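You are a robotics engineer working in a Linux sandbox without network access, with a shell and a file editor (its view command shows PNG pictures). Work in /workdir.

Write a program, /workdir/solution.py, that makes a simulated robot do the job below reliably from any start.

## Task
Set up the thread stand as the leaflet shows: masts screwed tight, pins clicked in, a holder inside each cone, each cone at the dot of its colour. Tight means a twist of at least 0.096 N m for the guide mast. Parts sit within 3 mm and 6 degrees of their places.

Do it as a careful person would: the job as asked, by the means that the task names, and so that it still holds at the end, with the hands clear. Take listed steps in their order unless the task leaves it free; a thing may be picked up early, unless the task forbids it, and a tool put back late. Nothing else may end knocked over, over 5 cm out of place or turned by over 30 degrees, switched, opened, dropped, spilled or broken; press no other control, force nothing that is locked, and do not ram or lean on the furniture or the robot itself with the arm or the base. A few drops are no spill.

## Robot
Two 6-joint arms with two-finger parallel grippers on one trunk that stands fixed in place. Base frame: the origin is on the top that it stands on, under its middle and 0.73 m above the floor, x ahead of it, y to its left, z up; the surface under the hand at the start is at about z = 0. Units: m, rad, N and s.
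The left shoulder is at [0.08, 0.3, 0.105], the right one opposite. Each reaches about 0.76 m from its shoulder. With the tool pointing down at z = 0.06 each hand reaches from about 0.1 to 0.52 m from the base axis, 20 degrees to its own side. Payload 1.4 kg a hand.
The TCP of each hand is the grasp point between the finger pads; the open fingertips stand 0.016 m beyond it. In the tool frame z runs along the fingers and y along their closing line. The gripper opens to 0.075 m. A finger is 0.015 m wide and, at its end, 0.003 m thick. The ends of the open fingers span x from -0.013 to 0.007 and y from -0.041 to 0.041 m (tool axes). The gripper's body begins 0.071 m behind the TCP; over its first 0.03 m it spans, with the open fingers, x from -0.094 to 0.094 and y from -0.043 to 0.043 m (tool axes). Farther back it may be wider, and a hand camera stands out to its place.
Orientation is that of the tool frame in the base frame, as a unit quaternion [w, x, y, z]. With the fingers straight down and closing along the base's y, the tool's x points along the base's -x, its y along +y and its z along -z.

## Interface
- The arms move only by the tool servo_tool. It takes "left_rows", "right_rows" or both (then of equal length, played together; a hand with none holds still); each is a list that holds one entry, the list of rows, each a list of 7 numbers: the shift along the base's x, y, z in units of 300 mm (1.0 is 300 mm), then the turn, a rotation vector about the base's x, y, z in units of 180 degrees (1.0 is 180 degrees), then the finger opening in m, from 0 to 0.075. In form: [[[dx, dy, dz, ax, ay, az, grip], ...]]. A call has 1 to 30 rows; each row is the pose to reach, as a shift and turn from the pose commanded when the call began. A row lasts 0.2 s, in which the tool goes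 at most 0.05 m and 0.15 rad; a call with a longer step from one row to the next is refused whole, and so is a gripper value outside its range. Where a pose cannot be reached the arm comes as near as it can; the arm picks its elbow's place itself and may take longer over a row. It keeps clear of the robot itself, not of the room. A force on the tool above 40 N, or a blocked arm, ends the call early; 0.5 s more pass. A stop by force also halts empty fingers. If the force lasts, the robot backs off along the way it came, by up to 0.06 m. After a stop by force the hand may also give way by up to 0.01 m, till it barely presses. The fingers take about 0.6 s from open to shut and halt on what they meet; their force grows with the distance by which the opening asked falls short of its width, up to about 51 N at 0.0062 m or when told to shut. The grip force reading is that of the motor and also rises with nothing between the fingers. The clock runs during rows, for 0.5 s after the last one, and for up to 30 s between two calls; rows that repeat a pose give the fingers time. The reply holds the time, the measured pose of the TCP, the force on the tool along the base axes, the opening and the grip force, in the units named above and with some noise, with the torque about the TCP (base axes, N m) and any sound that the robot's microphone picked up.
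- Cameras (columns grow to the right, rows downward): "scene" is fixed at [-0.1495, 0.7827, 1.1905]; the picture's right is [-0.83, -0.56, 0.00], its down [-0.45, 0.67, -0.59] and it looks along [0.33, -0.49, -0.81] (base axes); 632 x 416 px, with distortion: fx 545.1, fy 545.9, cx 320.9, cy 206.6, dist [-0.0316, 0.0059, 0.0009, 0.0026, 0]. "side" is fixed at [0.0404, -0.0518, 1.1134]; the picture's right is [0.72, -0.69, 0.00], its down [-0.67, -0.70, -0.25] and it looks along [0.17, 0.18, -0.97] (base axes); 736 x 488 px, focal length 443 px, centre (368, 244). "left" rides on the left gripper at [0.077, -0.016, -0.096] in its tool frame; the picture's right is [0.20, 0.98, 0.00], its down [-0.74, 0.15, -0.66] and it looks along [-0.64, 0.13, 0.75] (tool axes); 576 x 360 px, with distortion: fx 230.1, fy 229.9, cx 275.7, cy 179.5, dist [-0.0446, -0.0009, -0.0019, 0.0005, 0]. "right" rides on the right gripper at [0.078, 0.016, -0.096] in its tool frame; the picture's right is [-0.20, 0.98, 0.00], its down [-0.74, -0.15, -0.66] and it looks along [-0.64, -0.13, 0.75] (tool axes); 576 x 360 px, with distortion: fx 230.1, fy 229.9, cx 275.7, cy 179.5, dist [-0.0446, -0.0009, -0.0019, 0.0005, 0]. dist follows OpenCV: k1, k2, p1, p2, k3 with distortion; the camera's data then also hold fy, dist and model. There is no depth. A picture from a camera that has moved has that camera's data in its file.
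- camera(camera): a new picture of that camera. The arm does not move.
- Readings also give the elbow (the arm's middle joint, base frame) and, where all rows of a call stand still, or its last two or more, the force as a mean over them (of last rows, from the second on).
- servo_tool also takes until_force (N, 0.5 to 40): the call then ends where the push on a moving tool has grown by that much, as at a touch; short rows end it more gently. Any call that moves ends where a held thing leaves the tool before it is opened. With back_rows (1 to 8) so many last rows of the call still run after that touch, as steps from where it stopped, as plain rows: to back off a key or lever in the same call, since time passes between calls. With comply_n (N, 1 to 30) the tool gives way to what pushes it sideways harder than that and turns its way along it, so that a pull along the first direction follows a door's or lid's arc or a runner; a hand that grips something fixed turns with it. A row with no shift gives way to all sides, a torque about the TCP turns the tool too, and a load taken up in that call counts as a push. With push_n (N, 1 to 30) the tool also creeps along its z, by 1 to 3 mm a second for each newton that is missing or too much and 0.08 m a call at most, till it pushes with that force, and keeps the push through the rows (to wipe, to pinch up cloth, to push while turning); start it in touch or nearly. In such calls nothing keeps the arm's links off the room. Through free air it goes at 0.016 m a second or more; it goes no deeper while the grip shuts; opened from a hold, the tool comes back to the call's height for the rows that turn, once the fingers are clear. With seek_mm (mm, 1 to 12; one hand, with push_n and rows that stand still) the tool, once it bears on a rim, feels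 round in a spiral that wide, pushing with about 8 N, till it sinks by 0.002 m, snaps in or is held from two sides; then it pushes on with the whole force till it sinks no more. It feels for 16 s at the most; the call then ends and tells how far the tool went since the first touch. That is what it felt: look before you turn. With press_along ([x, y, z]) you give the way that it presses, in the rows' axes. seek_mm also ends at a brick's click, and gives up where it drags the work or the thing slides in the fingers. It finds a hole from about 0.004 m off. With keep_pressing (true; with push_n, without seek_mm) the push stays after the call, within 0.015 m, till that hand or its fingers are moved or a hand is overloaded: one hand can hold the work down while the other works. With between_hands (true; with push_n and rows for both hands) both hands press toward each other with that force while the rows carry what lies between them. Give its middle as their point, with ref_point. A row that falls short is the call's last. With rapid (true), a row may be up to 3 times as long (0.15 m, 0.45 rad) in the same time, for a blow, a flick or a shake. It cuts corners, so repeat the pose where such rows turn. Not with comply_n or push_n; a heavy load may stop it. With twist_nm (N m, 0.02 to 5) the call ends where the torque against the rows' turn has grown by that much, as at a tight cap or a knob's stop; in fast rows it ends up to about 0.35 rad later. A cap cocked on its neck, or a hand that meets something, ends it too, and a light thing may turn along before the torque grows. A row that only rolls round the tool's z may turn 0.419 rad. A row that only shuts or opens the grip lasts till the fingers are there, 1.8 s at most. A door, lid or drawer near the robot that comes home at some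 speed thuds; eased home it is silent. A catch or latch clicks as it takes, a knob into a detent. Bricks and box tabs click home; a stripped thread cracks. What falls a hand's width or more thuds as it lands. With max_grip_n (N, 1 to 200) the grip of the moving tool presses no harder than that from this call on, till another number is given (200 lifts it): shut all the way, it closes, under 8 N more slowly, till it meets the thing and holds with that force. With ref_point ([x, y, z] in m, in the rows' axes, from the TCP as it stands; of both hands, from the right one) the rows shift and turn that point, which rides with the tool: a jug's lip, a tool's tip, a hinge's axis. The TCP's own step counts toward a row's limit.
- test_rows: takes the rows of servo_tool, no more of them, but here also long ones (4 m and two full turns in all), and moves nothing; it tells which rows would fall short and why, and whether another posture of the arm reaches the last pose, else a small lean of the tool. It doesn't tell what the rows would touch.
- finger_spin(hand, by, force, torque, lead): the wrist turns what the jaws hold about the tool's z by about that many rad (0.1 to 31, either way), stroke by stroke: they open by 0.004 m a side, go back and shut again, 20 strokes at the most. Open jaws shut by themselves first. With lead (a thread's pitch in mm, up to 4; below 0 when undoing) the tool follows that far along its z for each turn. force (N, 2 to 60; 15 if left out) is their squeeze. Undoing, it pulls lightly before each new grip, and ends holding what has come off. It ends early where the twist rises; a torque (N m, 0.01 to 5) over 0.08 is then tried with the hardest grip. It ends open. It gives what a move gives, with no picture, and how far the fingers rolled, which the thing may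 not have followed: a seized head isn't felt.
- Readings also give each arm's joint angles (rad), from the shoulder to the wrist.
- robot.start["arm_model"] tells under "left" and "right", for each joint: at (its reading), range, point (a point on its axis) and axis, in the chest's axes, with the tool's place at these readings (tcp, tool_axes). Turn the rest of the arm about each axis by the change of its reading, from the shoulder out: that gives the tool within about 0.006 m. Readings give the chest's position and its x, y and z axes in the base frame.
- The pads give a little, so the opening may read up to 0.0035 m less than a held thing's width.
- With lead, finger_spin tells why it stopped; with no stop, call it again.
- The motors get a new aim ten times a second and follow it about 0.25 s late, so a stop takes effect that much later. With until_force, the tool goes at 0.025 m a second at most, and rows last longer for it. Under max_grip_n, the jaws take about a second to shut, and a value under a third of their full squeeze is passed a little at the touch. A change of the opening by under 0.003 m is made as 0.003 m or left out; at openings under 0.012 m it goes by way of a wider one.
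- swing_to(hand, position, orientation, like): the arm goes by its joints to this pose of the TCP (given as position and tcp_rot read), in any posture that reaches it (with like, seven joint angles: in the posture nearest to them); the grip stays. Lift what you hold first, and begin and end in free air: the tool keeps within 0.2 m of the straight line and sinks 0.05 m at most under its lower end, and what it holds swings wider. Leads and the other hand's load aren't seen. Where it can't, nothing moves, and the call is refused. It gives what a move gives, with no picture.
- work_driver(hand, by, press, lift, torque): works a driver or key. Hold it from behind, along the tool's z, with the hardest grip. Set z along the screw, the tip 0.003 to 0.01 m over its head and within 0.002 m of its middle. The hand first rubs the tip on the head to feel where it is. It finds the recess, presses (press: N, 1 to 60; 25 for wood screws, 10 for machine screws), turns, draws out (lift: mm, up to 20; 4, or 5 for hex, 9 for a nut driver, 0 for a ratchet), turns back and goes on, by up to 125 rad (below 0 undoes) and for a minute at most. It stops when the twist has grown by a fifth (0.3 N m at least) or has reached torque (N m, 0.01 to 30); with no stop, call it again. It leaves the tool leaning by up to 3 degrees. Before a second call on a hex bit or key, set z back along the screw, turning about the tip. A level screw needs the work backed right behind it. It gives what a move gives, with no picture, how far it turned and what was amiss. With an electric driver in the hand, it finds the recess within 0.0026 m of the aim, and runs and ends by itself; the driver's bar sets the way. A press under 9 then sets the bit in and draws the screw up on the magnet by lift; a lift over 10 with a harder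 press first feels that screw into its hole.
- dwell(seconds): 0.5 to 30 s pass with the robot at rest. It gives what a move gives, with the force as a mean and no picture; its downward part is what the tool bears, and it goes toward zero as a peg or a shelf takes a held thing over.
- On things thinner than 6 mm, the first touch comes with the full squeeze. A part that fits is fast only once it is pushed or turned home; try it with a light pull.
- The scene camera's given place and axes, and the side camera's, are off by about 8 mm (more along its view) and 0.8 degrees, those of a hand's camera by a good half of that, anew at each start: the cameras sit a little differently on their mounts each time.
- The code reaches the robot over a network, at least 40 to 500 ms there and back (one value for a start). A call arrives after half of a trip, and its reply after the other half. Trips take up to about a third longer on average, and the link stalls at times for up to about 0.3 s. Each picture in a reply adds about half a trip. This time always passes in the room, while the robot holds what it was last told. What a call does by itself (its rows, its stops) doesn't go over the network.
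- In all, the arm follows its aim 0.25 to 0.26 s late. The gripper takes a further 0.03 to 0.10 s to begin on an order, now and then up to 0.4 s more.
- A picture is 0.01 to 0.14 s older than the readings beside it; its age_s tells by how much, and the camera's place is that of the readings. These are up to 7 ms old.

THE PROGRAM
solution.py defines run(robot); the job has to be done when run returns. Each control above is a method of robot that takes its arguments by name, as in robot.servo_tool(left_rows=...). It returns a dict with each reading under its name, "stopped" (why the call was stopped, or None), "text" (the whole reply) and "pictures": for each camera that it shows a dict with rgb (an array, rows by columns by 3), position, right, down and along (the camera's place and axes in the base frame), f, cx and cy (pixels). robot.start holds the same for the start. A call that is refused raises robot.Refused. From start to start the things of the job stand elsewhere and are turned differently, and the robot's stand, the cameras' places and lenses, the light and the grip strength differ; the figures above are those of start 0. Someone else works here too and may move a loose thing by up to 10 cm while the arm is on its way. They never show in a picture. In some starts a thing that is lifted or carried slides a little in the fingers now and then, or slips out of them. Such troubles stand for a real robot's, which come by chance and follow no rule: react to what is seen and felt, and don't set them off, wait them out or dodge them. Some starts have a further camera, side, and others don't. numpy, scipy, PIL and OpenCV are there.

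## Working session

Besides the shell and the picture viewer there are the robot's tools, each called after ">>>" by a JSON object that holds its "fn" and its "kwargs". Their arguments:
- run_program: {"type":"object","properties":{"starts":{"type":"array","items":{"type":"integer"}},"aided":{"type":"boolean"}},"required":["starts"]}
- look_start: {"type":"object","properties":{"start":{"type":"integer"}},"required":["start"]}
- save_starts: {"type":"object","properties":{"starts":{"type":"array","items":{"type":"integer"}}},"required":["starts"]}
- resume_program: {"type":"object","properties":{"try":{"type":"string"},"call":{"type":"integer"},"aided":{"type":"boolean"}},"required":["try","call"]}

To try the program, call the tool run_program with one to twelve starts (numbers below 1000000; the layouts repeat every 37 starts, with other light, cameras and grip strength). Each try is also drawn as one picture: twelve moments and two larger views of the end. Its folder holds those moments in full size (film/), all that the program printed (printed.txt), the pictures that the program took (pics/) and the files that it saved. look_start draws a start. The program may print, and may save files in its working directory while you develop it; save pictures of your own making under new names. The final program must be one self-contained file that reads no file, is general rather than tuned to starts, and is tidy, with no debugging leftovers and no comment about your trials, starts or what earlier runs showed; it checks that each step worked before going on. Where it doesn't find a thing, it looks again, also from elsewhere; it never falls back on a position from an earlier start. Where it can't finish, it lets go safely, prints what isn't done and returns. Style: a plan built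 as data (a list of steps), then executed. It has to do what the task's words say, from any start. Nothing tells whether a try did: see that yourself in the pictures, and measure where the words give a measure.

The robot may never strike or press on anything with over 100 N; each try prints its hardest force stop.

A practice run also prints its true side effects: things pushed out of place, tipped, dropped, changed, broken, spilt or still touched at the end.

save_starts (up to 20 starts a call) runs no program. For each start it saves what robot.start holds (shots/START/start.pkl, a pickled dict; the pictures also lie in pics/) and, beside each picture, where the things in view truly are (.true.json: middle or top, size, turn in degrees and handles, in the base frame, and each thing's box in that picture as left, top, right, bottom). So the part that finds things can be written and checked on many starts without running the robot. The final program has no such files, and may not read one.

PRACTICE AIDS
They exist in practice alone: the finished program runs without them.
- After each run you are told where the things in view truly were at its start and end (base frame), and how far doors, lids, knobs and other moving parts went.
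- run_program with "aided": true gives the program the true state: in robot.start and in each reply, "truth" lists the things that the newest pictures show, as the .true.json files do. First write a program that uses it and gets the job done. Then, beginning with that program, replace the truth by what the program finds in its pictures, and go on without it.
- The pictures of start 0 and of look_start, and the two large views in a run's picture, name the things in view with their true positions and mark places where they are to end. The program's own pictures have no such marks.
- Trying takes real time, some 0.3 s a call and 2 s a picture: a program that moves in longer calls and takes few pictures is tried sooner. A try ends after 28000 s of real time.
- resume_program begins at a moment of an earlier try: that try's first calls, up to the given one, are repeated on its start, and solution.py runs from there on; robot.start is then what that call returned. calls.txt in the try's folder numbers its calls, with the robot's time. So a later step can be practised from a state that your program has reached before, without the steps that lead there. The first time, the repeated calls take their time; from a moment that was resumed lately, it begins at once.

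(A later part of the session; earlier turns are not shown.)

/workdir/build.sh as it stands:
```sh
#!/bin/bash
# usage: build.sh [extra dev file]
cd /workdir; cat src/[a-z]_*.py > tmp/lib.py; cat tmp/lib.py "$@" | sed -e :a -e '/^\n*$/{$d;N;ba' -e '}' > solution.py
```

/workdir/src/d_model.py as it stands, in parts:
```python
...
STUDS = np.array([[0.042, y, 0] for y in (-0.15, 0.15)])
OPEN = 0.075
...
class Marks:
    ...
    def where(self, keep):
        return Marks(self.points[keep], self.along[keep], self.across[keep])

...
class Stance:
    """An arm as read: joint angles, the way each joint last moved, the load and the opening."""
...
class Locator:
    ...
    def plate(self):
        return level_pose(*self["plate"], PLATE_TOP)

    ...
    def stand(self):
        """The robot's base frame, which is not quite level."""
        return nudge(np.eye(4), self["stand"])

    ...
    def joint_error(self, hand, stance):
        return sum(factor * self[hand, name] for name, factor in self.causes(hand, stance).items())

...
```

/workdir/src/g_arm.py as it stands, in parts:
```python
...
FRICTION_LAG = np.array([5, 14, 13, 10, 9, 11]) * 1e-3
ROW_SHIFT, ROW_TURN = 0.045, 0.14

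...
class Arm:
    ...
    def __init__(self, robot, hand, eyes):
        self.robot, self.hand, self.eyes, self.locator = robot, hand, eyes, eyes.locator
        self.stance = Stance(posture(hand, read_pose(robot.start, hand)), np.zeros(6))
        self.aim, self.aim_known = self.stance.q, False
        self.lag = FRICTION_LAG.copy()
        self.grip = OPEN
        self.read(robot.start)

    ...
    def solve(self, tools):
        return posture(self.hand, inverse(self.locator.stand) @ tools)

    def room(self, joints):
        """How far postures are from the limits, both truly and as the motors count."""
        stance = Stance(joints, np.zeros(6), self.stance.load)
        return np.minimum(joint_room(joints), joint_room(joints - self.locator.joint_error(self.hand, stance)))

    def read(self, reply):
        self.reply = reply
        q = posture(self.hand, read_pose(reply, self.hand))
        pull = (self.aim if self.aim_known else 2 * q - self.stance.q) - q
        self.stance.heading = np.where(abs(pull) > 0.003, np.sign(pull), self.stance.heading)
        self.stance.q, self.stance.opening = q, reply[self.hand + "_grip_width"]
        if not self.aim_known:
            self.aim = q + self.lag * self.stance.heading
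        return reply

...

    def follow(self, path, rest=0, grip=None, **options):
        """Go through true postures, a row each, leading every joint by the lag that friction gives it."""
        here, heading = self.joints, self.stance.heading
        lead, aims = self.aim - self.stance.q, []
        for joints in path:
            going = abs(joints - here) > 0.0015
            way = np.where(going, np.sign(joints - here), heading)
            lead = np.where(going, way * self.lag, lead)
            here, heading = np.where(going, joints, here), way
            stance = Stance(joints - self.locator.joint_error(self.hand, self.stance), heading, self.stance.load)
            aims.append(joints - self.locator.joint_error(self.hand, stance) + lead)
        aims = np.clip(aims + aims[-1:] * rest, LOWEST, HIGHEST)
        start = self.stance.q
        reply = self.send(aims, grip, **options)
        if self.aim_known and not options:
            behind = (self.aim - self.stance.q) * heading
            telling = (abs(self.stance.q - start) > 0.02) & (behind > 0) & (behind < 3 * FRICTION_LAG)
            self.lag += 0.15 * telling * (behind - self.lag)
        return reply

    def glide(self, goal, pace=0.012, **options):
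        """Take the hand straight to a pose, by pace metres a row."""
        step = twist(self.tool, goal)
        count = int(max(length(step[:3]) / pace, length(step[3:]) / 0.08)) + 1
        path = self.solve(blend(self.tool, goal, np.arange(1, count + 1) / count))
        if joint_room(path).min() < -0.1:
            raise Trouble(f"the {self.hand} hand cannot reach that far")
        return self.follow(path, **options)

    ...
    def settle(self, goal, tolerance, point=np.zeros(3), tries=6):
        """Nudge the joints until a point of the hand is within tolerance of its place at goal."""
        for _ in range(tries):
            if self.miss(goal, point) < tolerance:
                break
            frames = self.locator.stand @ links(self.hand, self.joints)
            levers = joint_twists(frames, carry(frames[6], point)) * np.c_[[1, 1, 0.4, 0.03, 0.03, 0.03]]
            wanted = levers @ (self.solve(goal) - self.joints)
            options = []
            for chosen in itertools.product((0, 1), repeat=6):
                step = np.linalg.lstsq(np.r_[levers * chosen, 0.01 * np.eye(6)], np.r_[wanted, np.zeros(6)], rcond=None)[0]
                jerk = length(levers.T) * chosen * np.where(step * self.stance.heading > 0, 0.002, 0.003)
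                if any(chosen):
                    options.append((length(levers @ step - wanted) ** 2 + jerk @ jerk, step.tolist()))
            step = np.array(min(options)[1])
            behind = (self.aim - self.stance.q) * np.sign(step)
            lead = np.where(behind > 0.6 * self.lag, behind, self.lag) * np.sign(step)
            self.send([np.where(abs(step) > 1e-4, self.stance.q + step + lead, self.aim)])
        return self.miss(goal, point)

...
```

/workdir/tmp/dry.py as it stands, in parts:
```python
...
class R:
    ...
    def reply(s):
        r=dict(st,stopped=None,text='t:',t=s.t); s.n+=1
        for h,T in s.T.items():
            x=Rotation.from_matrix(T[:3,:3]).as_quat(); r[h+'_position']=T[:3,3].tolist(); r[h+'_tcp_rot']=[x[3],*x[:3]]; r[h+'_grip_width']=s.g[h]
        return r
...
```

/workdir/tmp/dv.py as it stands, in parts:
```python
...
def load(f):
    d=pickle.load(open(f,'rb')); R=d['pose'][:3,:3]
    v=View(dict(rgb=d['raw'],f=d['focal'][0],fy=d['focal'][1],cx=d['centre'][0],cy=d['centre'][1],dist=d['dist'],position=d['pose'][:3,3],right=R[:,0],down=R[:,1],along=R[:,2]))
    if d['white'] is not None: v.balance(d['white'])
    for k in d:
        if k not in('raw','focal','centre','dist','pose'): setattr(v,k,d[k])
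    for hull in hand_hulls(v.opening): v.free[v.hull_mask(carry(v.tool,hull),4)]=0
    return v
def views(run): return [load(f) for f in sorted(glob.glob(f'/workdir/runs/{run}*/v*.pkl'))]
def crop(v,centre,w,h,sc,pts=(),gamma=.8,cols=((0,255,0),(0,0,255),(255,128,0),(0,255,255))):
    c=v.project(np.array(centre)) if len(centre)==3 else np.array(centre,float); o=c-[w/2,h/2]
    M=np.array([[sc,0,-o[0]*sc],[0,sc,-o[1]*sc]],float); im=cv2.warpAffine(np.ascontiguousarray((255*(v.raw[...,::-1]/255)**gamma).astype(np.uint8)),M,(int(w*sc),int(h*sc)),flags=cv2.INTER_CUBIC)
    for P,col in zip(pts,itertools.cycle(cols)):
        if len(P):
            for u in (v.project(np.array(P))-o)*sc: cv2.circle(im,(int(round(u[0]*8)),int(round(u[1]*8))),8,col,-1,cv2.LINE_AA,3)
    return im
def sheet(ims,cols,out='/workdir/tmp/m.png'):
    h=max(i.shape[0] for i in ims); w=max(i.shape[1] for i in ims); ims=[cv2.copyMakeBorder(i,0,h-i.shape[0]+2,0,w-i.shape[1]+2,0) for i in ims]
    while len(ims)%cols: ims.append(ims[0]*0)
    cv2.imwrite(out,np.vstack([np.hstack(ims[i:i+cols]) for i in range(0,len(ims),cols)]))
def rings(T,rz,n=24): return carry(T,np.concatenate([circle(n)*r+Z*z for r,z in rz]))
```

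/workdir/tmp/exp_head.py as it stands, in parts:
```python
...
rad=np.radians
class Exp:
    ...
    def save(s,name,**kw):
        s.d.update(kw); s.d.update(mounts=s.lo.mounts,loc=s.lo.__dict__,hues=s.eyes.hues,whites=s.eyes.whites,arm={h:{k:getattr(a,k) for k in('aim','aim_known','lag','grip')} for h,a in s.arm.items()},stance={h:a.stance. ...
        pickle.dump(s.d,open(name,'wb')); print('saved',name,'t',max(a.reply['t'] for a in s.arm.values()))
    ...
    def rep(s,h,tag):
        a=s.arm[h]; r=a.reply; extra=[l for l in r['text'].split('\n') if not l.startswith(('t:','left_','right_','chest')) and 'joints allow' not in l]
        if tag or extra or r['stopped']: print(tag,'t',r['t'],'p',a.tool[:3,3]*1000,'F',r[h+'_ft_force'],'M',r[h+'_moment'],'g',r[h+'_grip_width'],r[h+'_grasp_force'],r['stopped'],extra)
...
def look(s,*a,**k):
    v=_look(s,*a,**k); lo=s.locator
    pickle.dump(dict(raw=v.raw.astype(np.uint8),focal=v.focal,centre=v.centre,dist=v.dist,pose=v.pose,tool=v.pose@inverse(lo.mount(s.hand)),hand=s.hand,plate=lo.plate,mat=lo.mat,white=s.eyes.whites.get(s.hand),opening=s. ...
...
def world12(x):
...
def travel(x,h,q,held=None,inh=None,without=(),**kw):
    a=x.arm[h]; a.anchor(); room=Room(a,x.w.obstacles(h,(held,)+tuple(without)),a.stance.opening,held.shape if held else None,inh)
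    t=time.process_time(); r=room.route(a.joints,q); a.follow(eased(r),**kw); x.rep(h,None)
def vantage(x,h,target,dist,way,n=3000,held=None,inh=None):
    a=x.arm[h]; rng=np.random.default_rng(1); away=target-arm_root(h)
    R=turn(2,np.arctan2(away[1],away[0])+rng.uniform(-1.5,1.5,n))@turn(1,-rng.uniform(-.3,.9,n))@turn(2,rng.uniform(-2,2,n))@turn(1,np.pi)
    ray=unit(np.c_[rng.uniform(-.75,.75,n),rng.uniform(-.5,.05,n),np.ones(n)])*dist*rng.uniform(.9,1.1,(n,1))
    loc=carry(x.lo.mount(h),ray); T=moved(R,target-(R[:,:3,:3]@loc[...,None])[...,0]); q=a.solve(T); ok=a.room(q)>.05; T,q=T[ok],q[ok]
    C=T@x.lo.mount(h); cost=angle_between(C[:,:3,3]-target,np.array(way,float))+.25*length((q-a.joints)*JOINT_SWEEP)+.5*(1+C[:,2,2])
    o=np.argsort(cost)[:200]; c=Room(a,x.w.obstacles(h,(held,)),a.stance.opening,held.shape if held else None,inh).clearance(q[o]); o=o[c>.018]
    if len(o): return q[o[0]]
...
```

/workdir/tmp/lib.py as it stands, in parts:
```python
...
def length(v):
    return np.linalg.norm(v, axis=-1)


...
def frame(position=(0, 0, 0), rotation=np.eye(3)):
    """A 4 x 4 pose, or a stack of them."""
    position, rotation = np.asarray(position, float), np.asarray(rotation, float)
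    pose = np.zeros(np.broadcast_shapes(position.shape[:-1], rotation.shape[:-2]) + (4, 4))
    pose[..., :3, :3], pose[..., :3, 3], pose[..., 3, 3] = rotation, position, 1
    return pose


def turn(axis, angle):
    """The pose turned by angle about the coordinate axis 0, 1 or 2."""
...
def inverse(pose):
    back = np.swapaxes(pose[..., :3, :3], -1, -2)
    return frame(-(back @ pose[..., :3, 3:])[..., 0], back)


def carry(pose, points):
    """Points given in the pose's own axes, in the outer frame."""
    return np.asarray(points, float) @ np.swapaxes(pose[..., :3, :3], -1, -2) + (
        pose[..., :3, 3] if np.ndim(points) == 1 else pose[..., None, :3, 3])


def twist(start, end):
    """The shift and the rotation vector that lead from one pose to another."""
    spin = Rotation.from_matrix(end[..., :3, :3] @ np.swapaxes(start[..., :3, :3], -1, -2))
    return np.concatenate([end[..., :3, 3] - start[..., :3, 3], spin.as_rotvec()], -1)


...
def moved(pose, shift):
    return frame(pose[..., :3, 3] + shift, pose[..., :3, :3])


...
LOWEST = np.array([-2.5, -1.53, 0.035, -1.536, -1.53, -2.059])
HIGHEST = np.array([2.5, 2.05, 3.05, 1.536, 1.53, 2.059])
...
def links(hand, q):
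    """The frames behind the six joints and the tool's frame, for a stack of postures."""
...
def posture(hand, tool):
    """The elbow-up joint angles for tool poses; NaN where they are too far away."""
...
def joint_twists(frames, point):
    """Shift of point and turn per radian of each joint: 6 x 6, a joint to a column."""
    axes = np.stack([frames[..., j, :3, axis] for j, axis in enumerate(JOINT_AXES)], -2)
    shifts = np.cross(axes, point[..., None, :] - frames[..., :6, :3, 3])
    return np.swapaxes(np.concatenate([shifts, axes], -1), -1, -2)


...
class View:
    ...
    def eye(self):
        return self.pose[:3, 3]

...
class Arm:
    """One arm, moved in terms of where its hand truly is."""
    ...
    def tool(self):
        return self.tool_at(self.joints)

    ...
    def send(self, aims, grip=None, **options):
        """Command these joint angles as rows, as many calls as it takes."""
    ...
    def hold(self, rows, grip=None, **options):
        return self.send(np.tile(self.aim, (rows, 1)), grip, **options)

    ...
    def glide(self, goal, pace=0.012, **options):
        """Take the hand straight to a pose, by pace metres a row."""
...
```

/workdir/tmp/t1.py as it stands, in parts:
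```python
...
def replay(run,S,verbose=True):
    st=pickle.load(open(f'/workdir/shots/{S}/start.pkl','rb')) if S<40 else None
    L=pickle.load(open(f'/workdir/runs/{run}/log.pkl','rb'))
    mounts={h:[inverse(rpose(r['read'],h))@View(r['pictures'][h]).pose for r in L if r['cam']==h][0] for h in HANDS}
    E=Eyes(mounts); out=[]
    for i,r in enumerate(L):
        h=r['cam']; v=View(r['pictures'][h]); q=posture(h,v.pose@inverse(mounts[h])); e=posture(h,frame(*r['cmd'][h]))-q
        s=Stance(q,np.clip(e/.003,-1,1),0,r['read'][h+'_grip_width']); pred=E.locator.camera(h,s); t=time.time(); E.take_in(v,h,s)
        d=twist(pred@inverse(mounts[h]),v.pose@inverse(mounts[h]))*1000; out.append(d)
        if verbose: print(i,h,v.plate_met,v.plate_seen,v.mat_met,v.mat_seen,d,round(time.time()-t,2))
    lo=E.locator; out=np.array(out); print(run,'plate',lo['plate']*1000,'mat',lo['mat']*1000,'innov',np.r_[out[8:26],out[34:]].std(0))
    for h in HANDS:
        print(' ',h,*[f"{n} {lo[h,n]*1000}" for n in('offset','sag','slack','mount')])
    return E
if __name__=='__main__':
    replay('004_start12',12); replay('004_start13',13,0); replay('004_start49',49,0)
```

```bash
cd /workdir/tmp && sed -i "s/lo\['mat'\]\*1000/lo['stand']*1000/; s/replay('004_start12',12);/replay('004_start12',12,0);/" t1.py && python3 t1.py
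```

```text
004_start12 plate [286.6  36.1  30. ] mat [  9.  -11.1  -3.9  -3.7 -18.5   8.8] innov [0.4 0.3 0.2 1.3 1.1 1.3]
  left offset [14.2 -2.2  8.7 55.6 11.7 -5.3] sag [ 0.   1.1  0.7  9.2 15.3 14. ] slack [-3.1 -0.9 -0.4 -0.5 -1.4 -1.4] mount [-1.6 -1.2  1.3  6.5 -5.4  6.1]
  right offset [ 20.4  -0.2   6.2  13.5  -2.4 -21.4] sag [ 0.   1.4  0.1  8.8 15.  14. ] slack [-2.1 -1.1 -0.5 -0.4 -1.5 -1.2] mount [-0.9  4.7  1.4  2.6 -5.7  2.6]
004_start13 plate [284.   91.9  17.8] mat [ -7.   -3.1  -1.4   1.9 -15.8  15.1] innov [0.4 0.4 0.1 1.1 1.  1.4]
  left offset [ 11.9   1.9   3.3 -20.3 -28.4 -43.1] sag [ 0.   1.   0.8  9.1 19.9 14. ] slack [-2.4 -0.8 -0.4 -0.4 -1.1 -1.2] mount [ 7.2 -7.6 -1.   2.9 -1.  10.8]
  right offset [  8.8   7.7  -4.1 -19.4 -20.8 -13. ] sag [ 0.   0.5  0.6  3.4 15.4 14. ] slack [-2.1 -0.8 -0.5 -0.7 -1.5 -1.6] mount [-9.1 -4.2  4.1 -5.9 -0.2 10.9]
004_start49 plate [290.8  39.   17.9] mat [ 12.3  -5.6  -3.2  -4.4 -16.2  -4.2] innov [0.4 0.5 0.2 1.6 1.4 1.5]
  left offset [13.  -1.7 12.6 49.5 12.  -8.9] sag [ 0.   1.1  0.8 10.4 18.2 14. ] slack [-3.1 -1.2  0.  -1.2 -2.6 -3.1] mount [-4.1  0.6  6.2  3.2 -5.4 -3.9]
  right offset [ 22.6   8.   -1.5  11.5  -2.3 -25.1] sag [ 0.   0.9  0.6 11.6 11.9 14. ] slack [-2.5 -1.1 -0.5 -1.5 -2.1 -3.2] mount [ 5.8  0.8 -7.  -1.7  1.8 -6.7]
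```

>>> {"fn": "run_program", "kwargs": {"starts": [12]}}

```text
start 12: the program ran to its end; ended at 79 s after 54 calls; force stops 0; side effects: cs mast1 is still touched; picture: runs/015_start12/film.png
truly, at the start (base frame, m): thread stand base middle [0.29, 0.04, 0.025], turned -90.0 degrees; cone holder middle [0.117, -0.201, 0.014], turned -143.0 degrees; thread cone middle [0.396, 0.262, 0.052], turned -15.0 degrees; cone holder middle [0.226, -0.25, 0.023], turned -1.0 degrees; thread cone middle [0.291, 0.422, 0.052], turned 86.0 degrees; cone holder middle [0.133, -0.389, 0.014], turned 141.0 degrees; thread cone middle [0.269, 0.325, 0.052], turned -27.0 degrees; cone holder middle [0.322, -0.217, 0.023], turned -171.0 degrees; thread cone middle [0.417, 0.428, 0.052], turned -114.0 degrees; cone holder middle [0.308, -0.31, 0.023], turned -3.0 degrees; thread cone middle [0.35, 0.355, 0.052], turned -90.0 degrees; thread guide bar middle [0.41, 0.04, 0.021], turned -90.0 degrees; spool pin middle [0.44, -0.185, 0.043], turned -90.0 degrees; spool pin middle [0.44, -0.23, 0.043], turned -90.0 degrees; spool pin middle [0.44, -0.275, 0.043], turned -90.0 degrees; spool pin middle [0.44, -0.32, 0.043], turned -90.0 degrees
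truly, at the end (base frame, m): thread stand base middle [0.29, 0.04, 0.025], turned -90.0 degrees; cone holder middle [0.117, -0.201, 0.014], turned -143.0 degrees; thread cone middle [0.396, 0.262, 0.052], turned -15.0 degrees; cone holder middle [0.226, -0.25, 0.023], turned -1.0 degrees; thread cone middle [0.291, 0.422, 0.052], turned 86.0 degrees; cone holder middle [0.133, -0.389, 0.014], turned 141.0 degrees; thread cone middle [0.269, 0.325, 0.052], turned -27.0 degrees; cone holder middle [0.322, -0.217, 0.023], turned -171.0 degrees; thread cone middle [0.417, 0.428, 0.052], turned -114.0 degrees; cone holder middle [0.308, -0.31, 0.023], turned -3.0 degrees; thread cone middle [0.35, 0.355, 0.052], turned -90.0 degrees; thread guide bar middle [0.41, 0.04, 0.021], turned -90.0 degrees; spool pin middle [0.44, -0.185, 0.043], turned -90.0 degrees; spool pin middle [0.44, -0.23, 0.043], turned -90.0 degrees; spool pin middle [0.44, -0.275, 0.043], turned -90.0 degrees; spool pin middle [0.44, -0.32, 0.043], turned -90.0 degrees
right 0 0 0 0
right 0 0 0 0
right 0 0 0 0
right 0 0 0 0
right 0 0 0 0
right 237 237 117 146
left 0 0 0 0
left 163 163 150 159
left 155 155 113 121
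left 154 154 90 98
left 182 182 152 184
left 213 213 143 161
[289.2  36.1  18.7] [298.2  86.1   9. ] [  9.   -6.2  -2.4  -4.8 -18.6  -8.9]
mat shift [ 50.1 -49.8   0. ]
saved /workdir/tmp/s_cal2.pkl t 53.5
grasp s 90.0 lean 25.00184153481877 0.33 0.33 spins ok [ 50  60  70  80  90 100 110]
miss 0.8897336767416406
miss 0.9466060164025343
shut t 65.1 p [471.8 -30.1  99.3] F [0.5, 1.5, 3.2] M [0.03, 0.11, -0.05] g 0.0151 51.0 None []
in hand [-4.5 -0.4 -0.3] [-422.3   -4.9 -906.5]
lift t 67.0 p [470.  -32.1 129.5] F [-9.8, -5.9, -4.7] M [0.11, -0.04, 0.01] g 0.0151 51.5 None []
miss 0.5606733789202237
foot [-0.6  0.2 17. ] tilt [-0.  0.] spin -0.6 t 75.2 p [ 332.1 -116.7  134.4] F [4.5, 0.3, 0.6] M [0.01, 0.02, 0.05] g 0.0151 50.6 None []
saved /workdir/tmp/s_mast.pkl t 75.2
foot [-1.9 -1.5 13.5] tilt [0.2 0.4] spin -0.0 t 76.4 p [ 331.2 -117.8  131. ] F [-0.5, 1.2, 1.4] M [-0.05, 0.06, -0.06] g 0.0151 50.9 None []
foot [-2.1 -1.4 13. ] tilt [0.3 0.4] spin 0.2 t 77.3 p [ 331.2 -117.8  130.5] F [-0.5, 1.0, 6.5] M [-0.18, 0.1, -0.06] g 0.0151 50.9 None []
foot [-2.1 -1.4 13.1] tilt [0.4 0.3] spin -0.2 t 78.3 p [ 331.3 -117.9  130.6] F [0.4, -0.4, 6.7] M [-0.16, 0.08, 0.08] g 0.0151 50.5 None []
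saved /workdir/tmp/s_mast2.pkl t 78.3
```

```bash
cd /workdir && grep -n "swing_to\|camera" runs/015_start12/calls.txt | tail -12 | cut -c1-100; tail -7 runs/015_start12/calls.txt | cut -c1-120; cat >> tmp/exp_head.py <<'EOF'
def landing(a,point,target,up=Z):
    """levers of the joints on where the point lands when the shoulder alone lowers it, and the miss"""
    F=a.locator.stand@links(a.hand,a.joints); tip=carry(F[6],point); J=joint_twists(F,tip); drop=J[:3,1]/-(J[:3,1]@up)
    flat=np.eye(3)+np.outer(drop,up); return J,flat,flat@(target-tip),(tip-target)@up
def aim_at(a,point,target,axis,tol=.0004,hover=.003,tries=14,verbose=False):
    for n in range(tries):
        J,flat,miss,height=landing(a,point,target); ax=a.tool[:3,:3]@axis; tilt=np.cross(ax,Z)
        if verbose: print('  aim',miss[:2]*1000,round(height*1000,1),tilt*57.3)
        if length(miss)<tol and height>.0008 and length(tilt)<.025: break
        levers=np.r_[flat@J[:3],.15*J[2:3],.015*J[3:5]]; wanted=np.r_[miss,.15*(hover-height),.015*tilt[:2]]
        opts=[]
        for chosen in itertools.product((0,1),repeat=6):
            if not any(chosen): continue
            step=np.linalg.lstsq(np.r_[levers*chosen,.008*np.eye(6)],np.r_[wanted,np.zeros(6)],rcond=None)[0]
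            jerk=length(levers.T)*chosen*np.where(step*a.stance.heading>0,.0012,.002)
            low=max(0,.0015-height-J[2]@step)
            opts.append((length(levers@step-wanted)**2+jerk@jerk+(.008*length(step))**2+low**2,step.tolist()))
        step=np.array(min(opts)[1]); behind=(a.aim-a.stance.q)*np.sign(step); lead=np.where(behind>.6*a.lag,behind,a.lag)*np.sign(step); q0=a.stance.q
        a.send([np.where(abs(step)>1e-4,a.stance.q+step+lead,a.aim)])
        if verbose: print('     want',step*1000,'got',(a.stance.q-q0)*1000,'behind',(a.aim-a.stance.q)*1000)
    return n,length(miss)*1000
def drop(a,point,depth,rows=4):
    F=a.locator.stand@links(a.hand,a.joints); J=joint_twists(F,carry(F[6],point)); d=depth/-J[2,1]; s=np.sign(d)
    aims=np.tile(a.aim,(rows,1)); aims[:,1]=a.stance.q[1]+s*a.lag[1]+d*np.arange(1,rows+1)/rows; a.send(aims)
EOF
cat > tmp/e6.py <<'EOF'
def run(robot):
    x=Exp(robot,'/workdir/tmp/s_mast.pkl'); world12(x); h='right'; a=x.arm[h]; m=x.masts[0]; inh=x.d['inh']; held=x.d['held']; f=inh[:3,3]
    goal=lambda: x.lo.plate@frame(STUDS[0]); top=lambda: carry(goal(),Z*.014)
    def foot():
        P=inverse(goal())@a.tool@inh; return f'foot {P[:3,3]*1000} tilt {P[:2,2]*57.3}'
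    q=vantage(x,'left',top(),.2,(-.3,1,.4)); travel(x,'left',q,rest=1); b=x.arm['left']; b.look()
    for k in range(2):
        print(aim_at(a,f,top(),inh[:3,2],verbose=True)); a.look(held)
    x.rep(h,foot()); b.look(); x.save('/workdir/tmp/s_mast2.pkl')
    for k in range(4):
        drop(a,f,.003); x.rep(h,foot())
        if a.reply[h+'_ft_force'][2]>6: break
    a.look(held); b.look(); x.save('/workdir/tmp/s_mast3.pkl')
EOF
./build.sh tmp/exp_head.py tmp/e6.py;  python3 tmp/dry.py /workdir/tmp/s_mast.pkl | cut -c1-150 | tail -3
```

```text
26:26 42.1 s camera
28:28 46.5 s camera
30:30 48.5 s camera
35:35 60.4 s camera
37:37 62.3 s camera
39:39 63.6 s camera
41:41 65.3 s camera
43:43 67.2 s camera
45:45 71.7 s camera
47:47 73.2 s camera
50:50 75.4 s camera
54:54 78.5 s camera
48 74.2 s servo_tool
49 75.2 s servo_tool
50 75.4 s camera
51 76.4 s servo_tool
52 77.3 s servo_tool
53 78.3 s servo_tool
54 78.5 s camera
foot [ -8.7  -5.9 -29.9] tilt [7.1 4.6] t 12.200000000000001 p [ 335.3 -115.6   87. ] F [-1.0, 0.3, 0.1] M [0.01, -0.02, 0.03] g 0.0 0.0 None []
foot [-13.3  -8.9 -45.8] tilt [9.7 6.2] t 13.700000000000001 p [ 334.7 -116.2   70.5] F [-1.0, 0.3, 0.1] M [0.01, -0.02, 0.03] g 0.0 0.0 None []
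calls 8 t 13.700000000000001 cpu 0.3810899257659912
```

>>> {"fn": "resume_program", "kwargs": {"try": "015_start12", "call": 50}}

```text
start 12: the program ran to its end; ended at 94 s after 15 calls; force stops 0; side effects: cs mast1 is still touched; picture: runs/016_start12/film.png
truly, at the start (base frame, m): thread stand base middle [0.29, 0.04, 0.025], turned -90.0 degrees; cone holder middle [0.117, -0.201, 0.014], turned -143.0 degrees; thread cone middle [0.396, 0.262, 0.052], turned -15.0 degrees; cone holder middle [0.226, -0.25, 0.023], turned -1.0 degrees; thread cone middle [0.291, 0.422, 0.052], turned 86.0 degrees; cone holder middle [0.133, -0.389, 0.014], turned 141.0 degrees; thread cone middle [0.269, 0.325, 0.052], turned -27.0 degrees; cone holder middle [0.322, -0.217, 0.023], turned -171.0 degrees; thread cone middle [0.417, 0.428, 0.052], turned -114.0 degrees; cone holder middle [0.308, -0.31, 0.023], turned -3.0 degrees; thread cone middle [0.35, 0.355, 0.052], turned -90.0 degrees; thread guide bar middle [0.41, 0.04, 0.021], turned -90.0 degrees; spool pin middle [0.44, -0.185, 0.043], turned -90.0 degrees; spool pin middle [0.44, -0.23, 0.043], turned -90.0 degrees; spool pin middle [0.44, -0.275, 0.043], turned -90.0 degrees; spool pin middle [0.44, -0.32, 0.043], turned -90.0 degrees
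truly, at the end (base frame, m): thread stand base middle [0.29, 0.04, 0.025], turned -90.0 degrees; cone holder middle [0.117, -0.201, 0.014], turned -143.0 degrees; thread cone middle [0.396, 0.262, 0.052], turned -15.0 degrees; cone holder middle [0.226, -0.25, 0.023], turned -1.0 degrees; thread cone middle [0.291, 0.422, 0.052], turned 86.0 degrees; cone holder middle [0.133, -0.389, 0.014], turned 141.0 degrees; thread cone middle [0.269, 0.325, 0.052], turned -27.0 degrees; cone holder middle [0.322, -0.217, 0.023], turned -171.0 degrees; thread cone middle [0.417, 0.428, 0.052], turned -114.0 degrees; cone holder middle [0.308, -0.31, 0.023], turned -3.0 degrees; thread cone middle [0.35, 0.355, 0.052], turned -90.0 degrees; thread guide bar middle [0.41, 0.04, 0.021], turned -90.0 degrees; spool pin middle [0.44, -0.185, 0.043], turned -90.0 degrees; spool pin middle [0.44, -0.23, 0.043], turned -90.0 degrees; spool pin middle [0.44, -0.275, 0.043], turned -90.0 degrees; spool pin middle [0.44, -0.32, 0.043], turned -90.0 degrees
mat shift [ 0.2 -0.   0. ]
  aim [1.1 0.1] 3.0 [ 0.1  0.  -0. ]
     want [ 0.   0.   0.  -1.9  0.   7.6] got [ 0.3 -0.9  0.8 -0.6 -4.5  9.5] behind [  6.  -22.3   6.7 -13.9  -9.1  12.9]
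  aim [-0.1  1.2] 3.0 [ 0.3  0.4 -0. ]
     want [  0.    0.    0.   -4.2   0.  -16.6] got [  0.5  -1.1   1.   -1.6  -0.7 -13.8] behind [  5.5 -21.2   5.8 -16.6  -8.4 -17.7]
  aim [0.6 0.7] 3.1 [ 0.2  0.2 -0. ]
     want [ 0.   0.   0.  -3.5  0.  -4.6] got [-0.3  2.4 -3.8  2.8  1.3 -4.3] behind [  5.8 -23.6   9.6 -22.9  -9.7 -18.1]
  aim [1.  0.4] 3.4 [ 0.1 -0.   0. ]
     want [ 0.   0.   0.  -2.7  0.   3.1] got [ 1.9 -1.5  2.1 -4.7 -3.4  3.9] behind [  3.9 -22.1   7.4 -20.9  -6.4  14.1]
  aim [-0.1  0.1] 3.4 [ 0.2  0.3 -0. ]
(4, np.float64(0.1648248282562942))
  aim [0.  0.3] 3.2 [ 0.2  0.3 -0. ]
(0, np.float64(0.292754965782971))
foot [ 0.5  0.  17.1] tilt [-0.3  0.2] t 85.6 p [ 332.6 -116.7  134.5] F [2.5, 0.4, -0.1] M [0.01, 0.12, -0.06] g 0.0151 51.5 None []
saved /workdir/tmp/s_mast2.pkl t 85.6
foot [ 2.7  0.2 13. ] tilt [-0.3  0.6] t 88.2 p [ 334.9 -115.8  130.4] F [-2.0, -1.7, 1.6] M [-0.05, 0.1, -0.03] g 0.0151 50.8 None []
foot [ 2.6  0.3 12.8] tilt [-0.3  0.6] t 89.7 p [ 334.8 -115.6  130.2] F [-2.8, -1.9, 2.1] M [-0.04, 0.09, 0.0] g 0.0151 50.9 None []
foot [ 2.9  0.1 12.7] tilt [-0.3  0.6] t 91.2 p [ 335.1 -115.9  130.1] F [-3.1, -2.6, 2.6] M [-0.05, 0.06, -0.05] g 0.0151 50.6 None []
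foot [ 2.8  0.2 12.8] tilt [-0.3  0.6] t 92.8 p [ 335.  -115.7  130.2] F [-3.7, -1.2, 2.5] M [-0.07, 0.09, -0.05] g 0.0151 50.7 None []
saved /workdir/tmp/s_mast3.pkl t 92.8
```

```bash
cd /workdir && cat >> tmp/exp_head.py <<'EOF'
LOG=[]
_read=Arm.read
def read(s,r):
    out=_read(s,r); h=s.hand; LOG.append(dict(h=h,t=r['t'],aim=np.array(s.aim),q=s.stance.q.copy(),**{k:np.array(r[h+'_'+k]) for k in('position','tcp_rot','elbow','joint angles','ft_force','moment','grip_width')})); return out
Arm.read=read
def dump(): pickle.dump(LOG,open('log.pkl','wb'))
EOF
cat > tmp/e7.py <<'EOF'
def run(robot):
    x=Exp(robot,'/workdir/tmp/s_mast.pkl'); world12(x); h='right'; a=x.arm[h]
    a.glide(moved(a.tool,Z*.025),.005); a0=a.aim.copy()
    for k in range(4): a.hold(1)
    a.hold(25); a.hold(1)
    for j in range(6):
        for s in (1,-1):
            for k in range(9):
                aim=a.aim.copy(); aim[j]+=s*.005*(.6 if j==0 else 1)*(1 if j>2 or j==0 else 1)*(-1 if j in(1,2) else 1); a.send([aim])
    dump()
EOF
./build.sh tmp/exp_head.py tmp/e7.py
```

```text
(no output)
```

>>> {"fn": "resume_program", "kwargs": {"try": "015_start12", "call": 50}}

```text
start 12: the program ran to its end; ended at 186 s after 115 calls; force stops 0; side effects: cs mast1 is still touched; picture: runs/017_start12/film.png
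truly, at the start (base frame, m): thread stand base middle [0.29, 0.04, 0.025], turned -90.0 degrees; cone holder middle [0.117, -0.201, 0.014], turned -143.0 degrees; thread cone middle [0.396, 0.262, 0.052], turned -15.0 degrees; cone holder middle [0.226, -0.25, 0.023], turned -1.0 degrees; thread cone middle [0.291, 0.422, 0.052], turned 86.0 degrees; cone holder middle [0.133, -0.389, 0.014], turned 141.0 degrees; thread cone middle [0.269, 0.325, 0.052], turned -27.0 degrees; cone holder middle [0.322, -0.217, 0.023], turned -171.0 degrees; thread cone middle [0.417, 0.428, 0.052], turned -114.0 degrees; cone holder middle [0.308, -0.31, 0.023], turned -3.0 degrees; thread cone middle [0.35, 0.355, 0.052], turned -90.0 degrees; thread guide bar middle [0.41, 0.04, 0.021], turned -90.0 degrees; spool pin middle [0.44, -0.185, 0.043], turned -90.0 degrees; spool pin middle [0.44, -0.23, 0.043], turned -90.0 degrees; spool pin middle [0.44, -0.275, 0.043], turned -90.0 degrees; spool pin middle [0.44, -0.32, 0.043], turned -90.0 degrees
truly, at the end (base frame, m): thread stand base middle [0.29, 0.04, 0.025], turned -90.0 degrees; cone holder middle [0.117, -0.201, 0.014], turned -143.0 degrees; thread cone middle [0.396, 0.262, 0.052], turned -15.0 degrees; cone holder middle [0.226, -0.25, 0.023], turned -1.0 degrees; thread cone middle [0.291, 0.422, 0.052], turned 86.0 degrees; cone holder middle [0.133, -0.389, 0.014], turned 141.0 degrees; thread cone middle [0.269, 0.325, 0.052], turned -27.0 degrees; cone holder middle [0.322, -0.217, 0.023], turned -171.0 degrees; thread cone middle [0.417, 0.428, 0.052], turned -114.0 degrees; cone holder middle [0.308, -0.31, 0.023], turned -3.0 degrees; thread cone middle [0.35, 0.355, 0.052], turned -90.0 degrees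; thread guide bar middle [0.41, 0.04, 0.021], turned -90.0 degrees; spool pin middle [0.44, -0.185, 0.043], turned -90.0 degrees; spool pin middle [0.44, -0.23, 0.043], turned -90.0 degrees; spool pin middle [0.44, -0.275, 0.043], turned -90.0 degrees; spool pin middle [0.44, -0.32, 0.043], turned -90.0 degrees
mat shift [ 0.2 -0.   0. ]
```

```bash
cd /workdir/tmp && cat > t9.py <<'EOF'
from dv import *
L=[r for r in pickle.load(open('../runs/017_start12/log.pkl','rb')) if r['h']=='right'][1:]
for r in L[:7]: print(r['position'].tolist(),r['tcp_rot'].tolist(),r['elbow'].tolist(),r['joint angles'].tolist())
def refine(r):
    T=frame(r['position'],Rotation.from_quat([*r['tcp_rot'][1:],r['tcp_rot'][0]]).as_matrix()); q=posture('right',T)
    for _ in range(2):
        F=links('right',q); J=joint_twists(F,F[6,:3,3]); E=joint_twists(F,F[2,:3,3])[:3]*(np.arange(6)<2)
        W=np.r_[[1/.03e-3]*3,[1/.6e-3]*3,[1/.03e-3]*3]; res=np.r_[twist(F[6],T),r['elbow']-F[2,:3,3]]
        q=q+np.linalg.lstsq(np.r_[J,E]*W[:,None],res*W,rcond=None)[0]
    return q,res*W
Q=np.array([refine(r)[0] for r in L]); R=np.array([refine(r)[1] for r in L]); A=np.array([r['aim'] for r in L]); Q0=np.array([r['q'] for r in L])
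print('res mean',R.mean(0),'std',R.std(0))
print('rest IK',Q0[1:7].std(0)*1000,'refined',Q[1:7].std(0)*1000, 'pos',np.array([r['position'] for r in L[1:7]]).std(0)*1e4,'elbow',np.array([r['elbow'] for r in L[1:7]]).std(0)*1e4)
print('behind',(A[6]-Q[6])*1000)
for j in range(6):
    k=7+18*j; print(j,'dq',np.diff(Q[k-1:k+18,j])*1000); print('  behind',(A-Q)[k:k+18,j]*1000); print('  others',np.abs(np.diff(Q[k-1:k+18],axis=0)).max(0)*1000)
EOF
python3 t9.py
```

```text
[0.3311, -0.111, 0.1596] [0.183, -0.565, 0.795, 0.126] [0.0828, -0.286, 0.3691] [0.548, 0.028, 0.0, 1.669, 1.086, 1.297, -0.637]
[0.3307, -0.1115, 0.1597] [0.18, -0.565, 0.795, 0.127] [0.0839, -0.285, 0.369] [0.548, 0.031, 0.0, 1.663, 1.093, 1.297, -0.637]
[0.3308, -0.1114, 0.1598] [0.18, -0.565, 0.795, 0.127] [0.0839, -0.285, 0.369] [0.548, 0.031, 0.0, 1.663, 1.093, 1.297, -0.637]
[0.3308, -0.1114, 0.1599] [0.18, -0.565, 0.795, 0.127] [0.0839, -0.285, 0.369] [0.548, 0.031, 0.0, 1.663, 1.093, 1.297, -0.637]
[0.3309, -0.1114, 0.1599] [0.181, -0.565, 0.795, 0.127] [0.0839, -0.285, 0.369] [0.548, 0.031, 0.0, 1.663, 1.093, 1.297, -0.637]
[0.3311, -0.111, 0.1602] [0.181, -0.565, 0.795, 0.127] [0.0839, -0.285, 0.369] [0.548, 0.031, 0.0, 1.662, 1.093, 1.297, -0.637]
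[0.3312, -0.1109, 0.1602] [0.181, -0.565, 0.795, 0.127] [0.0839, -0.285, 0.369] [0.548, 0.031, 0.0, 1.66, 1.093, 1.297, -0.637]
res mean [ 0.4 -0.5 -0.   1.5  1.4  0.4 -3.2  5.4  5.5] std [0.5 0.8 0.1 2.9 2.2 0.5 4.2 7.  3. ]
rest IK [0.3 0.6 1.1 0.8 0.1 0.4] refined [0.3 0.  0.5 0.8 0.1 0.5] pos [1.8 2.3 1.9] elbow [0. 0. 0.]
behind [  2.8   8.9 -14.7   7.6  -4.2  -5.4]
0 dq [ 0.3  1.3  2.7  0.5  4.6  0.4  7.9  1.8  5.   0.  -0.7 -4.6 -0.8 -1.2 -0.8 -0.7 -4.1 -2.5]
  behind [ 5.5  7.2  7.5 10.   8.4 11.   6.1  7.3  5.3  2.3 -0.1  1.5 -0.6 -2.5 -4.7 -7.  -5.9 -6.4]
  others [7.9 2.4 4.  3.7 6.  3.6]
1 dq [ 0.  -0.   0.  -0.   0.  -0.1 -3.7  0.  -9.8 -0.  -0.1  0.  -0.   0.1 -0.   0.   6.   8. ]
  behind [  4.3  -0.7  -5.7 -10.7 -15.7 -20.6 -21.9 -26.9 -22.1 -17.1 -12.1  -7.1  -2.1   2.8   7.9  12.8  11.8   8.8]
  others [2.9 9.8 4.8 5.3 4.1 3.7]
2 dq [  4.   -0.3 -12.4  -0.4  -0.6  -5.9  -8.3  -6.1 -10.3  -0.3  -0.    0.4  -0.1   1.2  13.1   3.9   4.3   1.7]
  behind [-15.4 -20.1 -12.7 -17.3 -21.7 -20.8 -17.5 -16.4 -11.1  -5.8  -0.8   3.9   8.9  12.7   4.6   5.7   6.4   9.7]
  others [ 2.9  3.  13.1  4.5  5.2  2.1]
3 dq [-0.5 -1.9  5.5  3.7  1.9 14.2  3.4  1.3  2.4  3.9 -0.  -0.7 -1.  -0.2 -3.6 -1.9 -6.2 -1.4]
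  behind [  3.9  10.8  10.2  11.5  14.7   5.5   7.   10.7  13.4   4.5  -0.5  -4.8  -8.8 -13.6 -15.1 -18.1 -17.  -20.6]
  others [ 4.   2.4  9.4 14.2  6.1  2. ]
4 dq [  0.7   1.8   0.1   2.4   3.7   4.    6.6   3.8   4.2   2.   -2.1   0.2   0.    0.1  -0.1 -12.8   0.2 -10.4]
  behind [  5.5   8.7  13.6  16.2  17.5  18.5  16.9  18.1  18.9  11.9   9.    3.8  -1.2  -6.4 -11.3  -3.5  -8.7  -3.3]
  others [ 1.6  0.1  0.6  3.2 12.8  3.4]
5 dq [ 1.2  0.3  3.7  7.6  4.8  5.6  4.9  2.5  5.2 -0.3 -0.1 -2.1 -1.3 -4.8 -2.8 -4.9 -3.  -5.6]
  behind [  3.3   8.    9.2   6.6   6.8   6.2   6.2   8.7   8.4   3.7  -1.2  -4.   -7.8  -8.  -10.2 -10.2 -12.3 -11.6]
  others [4.3 4.2 5.  5.7 5.7 7.6]
```

```bash
cd /workdir/tmp && cat > t8.py <<'EOF'
from dv import *
V=views('016'); d=pickle.load(open('s_mast2.pkl','rb')); inh=d['inh']
ims=[]
for i,j in ((2,2),(3,2),(4,4),(5,4)):
    v=V[i]; T=V[j].tool@inh; S=v.plate@frame(STUDS[0]); print((inverse(S)@T)[:3,3]*1000)
    ims.append(crop(v,carry(T,[0,0,.012]),56,70,6,[rings(T,[(.0085,0),(.0085,.016),(.0075,.03)],14),rings(S,[(.004,0),(.004,.014)],8)]))
sheet(ims,4)
EOF
python3 t8.py; cat > e8.py <<'EOF'
def run(robot):
    x=Exp(robot,'/workdir/tmp/s_mast.pkl'); world12(x); h='right'; a=x.arm[h]; inh=x.d['inh']; held=x.d['held']; f=inh[:3,3]
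    goal=x.lo.plate@frame(STUDS[0]); P=lambda: inverse(goal)@a.tool@inh
    rng=np.random.default_rng(0); bias=np.zeros(3)
    for k in range(30):
        o=np.r_[rng.normal(size=2)*.0007,0]; T=lambda z: goal@frame(o+bias+Z*z)@inverse(inh)
        a.glide(T(.024),.006); a.glide(T(.009),.003); p=P(); print(k,p[:3,3]*1000,p[:2,2]*57.3,a.reply[h+'_ft_force'][2])
        bias[:2]-=.4*(p[:2,3]-o[:2])
        if p[2,3]<.0115:
            a.look(held); x.save('/workdir/tmp/s_mast2.pkl'); break
    dump()
EOF
cd ..; ./build.sh tmp/exp_head.py tmp/e8.py
```

```text
[ 0.5  0.  17.1]
[ 0.5 -0.1 17.1]
[ 2.6  0.6 13.2]
[ 2.6  0.6 13.2]
```

View /workdir/tmp/m.png

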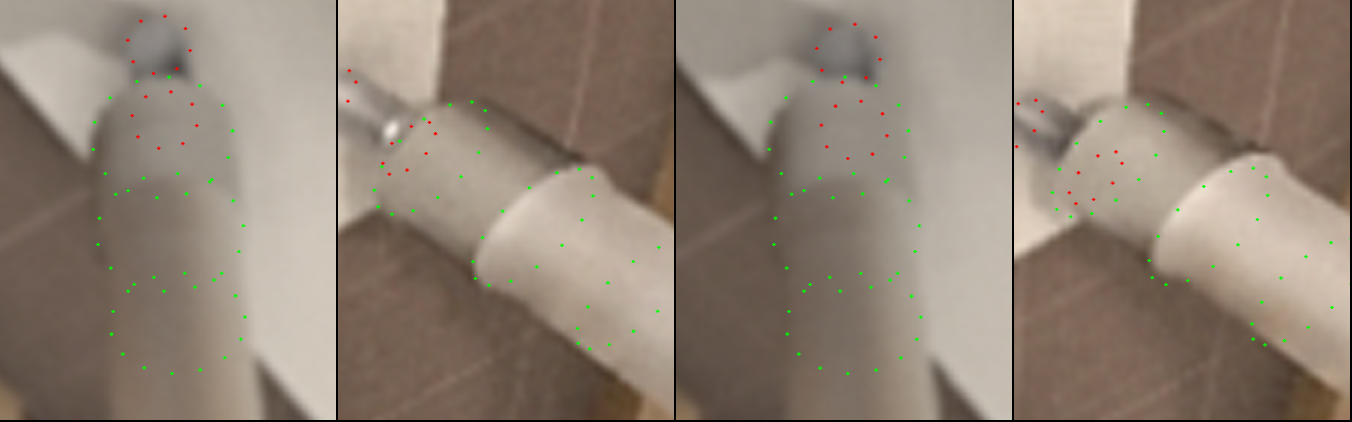

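>>> {"fn": "resume_program", "kwargs": {"try": "015_start12", "call": 50}}

```text
start 12: the program ran to its end; ended at 84 s after 7 calls; force stops 0; side effects: cs mast1 is still touched; picture: runs/018_start12/film.png
truly, at the start (base frame, m): thread stand base middle [0.29, 0.04, 0.025], turned -90.0 degrees; cone holder middle [0.117, -0.201, 0.014], turned -143.0 degrees; thread cone middle [0.396, 0.262, 0.052], turned -15.0 degrees; cone holder middle [0.226, -0.25, 0.023], turned -1.0 degrees; thread cone middle [0.291, 0.422, 0.052], turned 86.0 degrees; cone holder middle [0.133, -0.389, 0.014], turned 141.0 degrees; thread cone middle [0.269, 0.325, 0.052], turned -27.0 degrees; cone holder middle [0.322, -0.217, 0.023], turned -171.0 degrees; thread cone middle [0.417, 0.428, 0.052], turned -114.0 degrees; cone holder middle [0.308, -0.31, 0.023], turned -3.0 degrees; thread cone middle [0.35, 0.355, 0.052], turned -90.0 degrees; thread guide bar middle [0.41, 0.04, 0.021], turned -90.0 degrees; spool pin middle [0.44, -0.185, 0.043], turned -90.0 degrees; spool pin middle [0.44, -0.23, 0.043], turned -90.0 degrees; spool pin middle [0.44, -0.275, 0.043], turned -90.0 degrees; spool pin middle [0.44, -0.32, 0.043], turned -90.0 degrees
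truly, at the end (base frame, m): thread stand base middle [0.29, 0.04, 0.025], turned -90.0 degrees; cone holder middle [0.117, -0.201, 0.014], turned -143.0 degrees; thread cone middle [0.396, 0.262, 0.052], turned -15.0 degrees; cone holder middle [0.226, -0.25, 0.023], turned -1.0 degrees; thread cone middle [0.291, 0.422, 0.052], turned 86.0 degrees; cone holder middle [0.133, -0.389, 0.014], turned 141.0 degrees; thread cone middle [0.269, 0.325, 0.052], turned -27.0 degrees; cone holder middle [0.322, -0.217, 0.023], turned -171.0 degrees; thread cone middle [0.417, 0.428, 0.052], turned -114.0 degrees; cone holder middle [0.308, -0.31, 0.023], turned -3.0 degrees; thread cone middle [0.35, 0.355, 0.052], turned -90.0 degrees; thread guide bar middle [0.41, 0.04, 0.021], turned -90.0 degrees; spool pin middle [0.44, -0.185, 0.043], turned -90.0 degrees; spool pin middle [0.44, -0.23, 0.043], turned -90.0 degrees; spool pin middle [0.44, -0.275, 0.043], turned -90.0 degrees; spool pin middle [0.44, -0.32, 0.043], turned -90.0 degrees
mat shift [ 0.2 -0.   0. ]
0 [-4.  -3.2 12.9] [0.5 0.1] 4.3
1 [-1.7 -0.7 13.4] [0.5 0.5] 5.9
2 [-0.8 -0.3  5.6] [0.9 0.6] 1.7
saved /workdir/tmp/s_mast2.pkl t 83.7
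```

```bash
cd /workdir && tail -2 runs/018_start12/calls.txt; python3 - <<'EOF'
s=open('src/g_arm.py').read()
def rep(a,b):
    global s
    assert s.count(a)==1,(s.count(a),a); s=s.replace(a,b)
rep("ROW_SHIFT, ROW_TURN","STIFFNESS = np.array([80, 80, 80, 10, 10, 5])\nROW_SHIFT, ROW_TURN")
a=s.index("    def follow("); b=s.index("    def glide(")
s=s[:a]+'''    def strain(self, joints, force, point):
        """How far the soft joints have to be led for a point of the hand to exert a force."""
        frames = self.locator.stand @ links(self.hand, joints)
        levers = joint_twists(frames, carry(frames[..., 6, :, :], point))[..., :3, :]
        return (np.asarray(force, float)[..., None] * levers).sum(-2) / STIFFNESS

    def follow(self, path, rest=0, grip=None, force=0 * Z, point=0 * Z, **options):
        """Go through true postures, a row each, while point pushes with force.

        Each joint is led by the lag that friction gives it and by what the load bends it.
        """
        here, heading = self.joints, self.stance.heading
        lead, aims = np.clip(self.aim - self.bias - self.stance.q, -1.5 * self.lag, 1.5 * self.lag), []
        for joints in path:
            going = abs(joints - here) > 0.0015
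            way = np.where(going, np.sign(joints - here), heading)
            lead = np.where(going, way * self.lag, lead)
            here, heading = np.where(going, joints, here), way
            stance = Stance(joints - self.locator.joint_error(self.hand, self.stance), heading, self.stance.load)
            aims.append(joints - self.locator.joint_error(self.hand, stance) + lead)
        bias = self.strain(path, Z * 9.81 * self.stance.load, self.load_at) + self.strain(path, force, point)
        aims = np.clip(aims + bias, LOWEST, HIGHEST)
        start, self.bias = self.stance.q, bias[-1]
        reply = self.send(np.r_[aims, np.tile(aims[-1], (rest, 1))], grip, **options)
        if self.aim_known and not options and not np.any(force):
            behind = (self.aim - self.bias - self.stance.q) * heading
            telling = (abs(self.stance.q - start) > 0.02) & (behind > 0) & (behind < 3 * FRICTION_LAG)
            self.lag += 0.15 * telling * (behind - self.lag)
        return reply

'''+s[b:]
rep("        self.grip = OPEN\n","        self.grip, self.bias, self.load_at = OPEN, np.zeros(6), 0 * Z\n")
rep("pull = (self.aim if self.aim_known","pull = (self.aim - self.bias if self.aim_known")
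rep("self.aim = q + self.lag * self.stance.heading","self.aim = q + self.bias + self.lag * self.stance.heading")
rep("behind = (self.aim - self.stance.q) * np.sign(step)","behind = (self.aim - self.bias - self.stance.q) * np.sign(step)")
rep("self.stance.q + step + lead, self.aim)","self.stance.q + self.bias + step + lead, self.aim)")
open('src/g_arm.py','w').write(s)
s=open('tmp/exp_head.py').read()
rep("('aim','aim_known','lag','grip')","('aim','aim_known','lag','grip','bias','load_at')")
open('tmp/exp_head.py','w').write(s)
EOF
cat > tmp/e9.py <<'EOF'
def run(robot):
    x=Exp(robot,'/workdir/tmp/s_mast2.pkl'); world12(x); h='right'; a=x.arm[h]; inh=x.d['inh']; held=x.d['held']; f=inh[:3,3]
    goal=x.lo.plate@frame(STUDS[0]); P=lambda: inverse(goal)@a.tool@inh
    def rep(tag): p=P(); r=a.reply; print(tag,p[:3,3]*1000,p[:2,2]*57.3,round(np.arctan2(p[1,0],p[0,0])*57.3),r[h+'_ft_force'],r[h+'_moment'],r['stopped'],[l for l in r['text'].split('\n') if not l.startswith(('t:','left_','right_','chest'))])
    for F in (2,4,6):
        p=P(); a.glide(goal@frame(np.r_[p[:2,3]*.5,p[2,3]-.002])@inverse(inh),force=-Z*F,point=f); rep(f'push{F}')
    a.look(held)
    for k in range(1,8):
        p=P(); sp=np.linspace(-(k-1)*15,-k*15,4)[1:]; T=goal@frame(np.r_[-.0003,0,p[2,3]])@turn(2,rad(sp))@inverse(inh)
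        if not a.room(a.solve(T)).min()>0: break
        a.follow(a.solve(T),force=-Z*3,point=f); rep('turn')
    a.look(held); T=a.tool
    a.glide(T,force=Z*4,point=f); rep('pull'); a.glide(T); rep('rest'); a.look(held); x.save('/workdir/tmp/s_mast3.pkl')
EOF
./build.sh tmp/exp_head.py tmp/e9.py; python3 tmp/dry.py /workdir/tmp/s_mast2.pkl | cut -c1-150 | tail -3
```

```text
56 83.7 s servo_tool
57 83.9 s camera
pull [   4.3   11.5 -100.3] [ 0.6 -2.5] -105 [-1.0, 0.3, 0.1] [0.01, -0.02, 0.03] None []
rest [ -23.8   -9.5 -127.9] [5.9 1. ] -105 [-1.0, 0.3, 0.1] [0.01, -0.02, 0.03] None []
calls 13 t 13.8 cpu 0.11464810371398926
```

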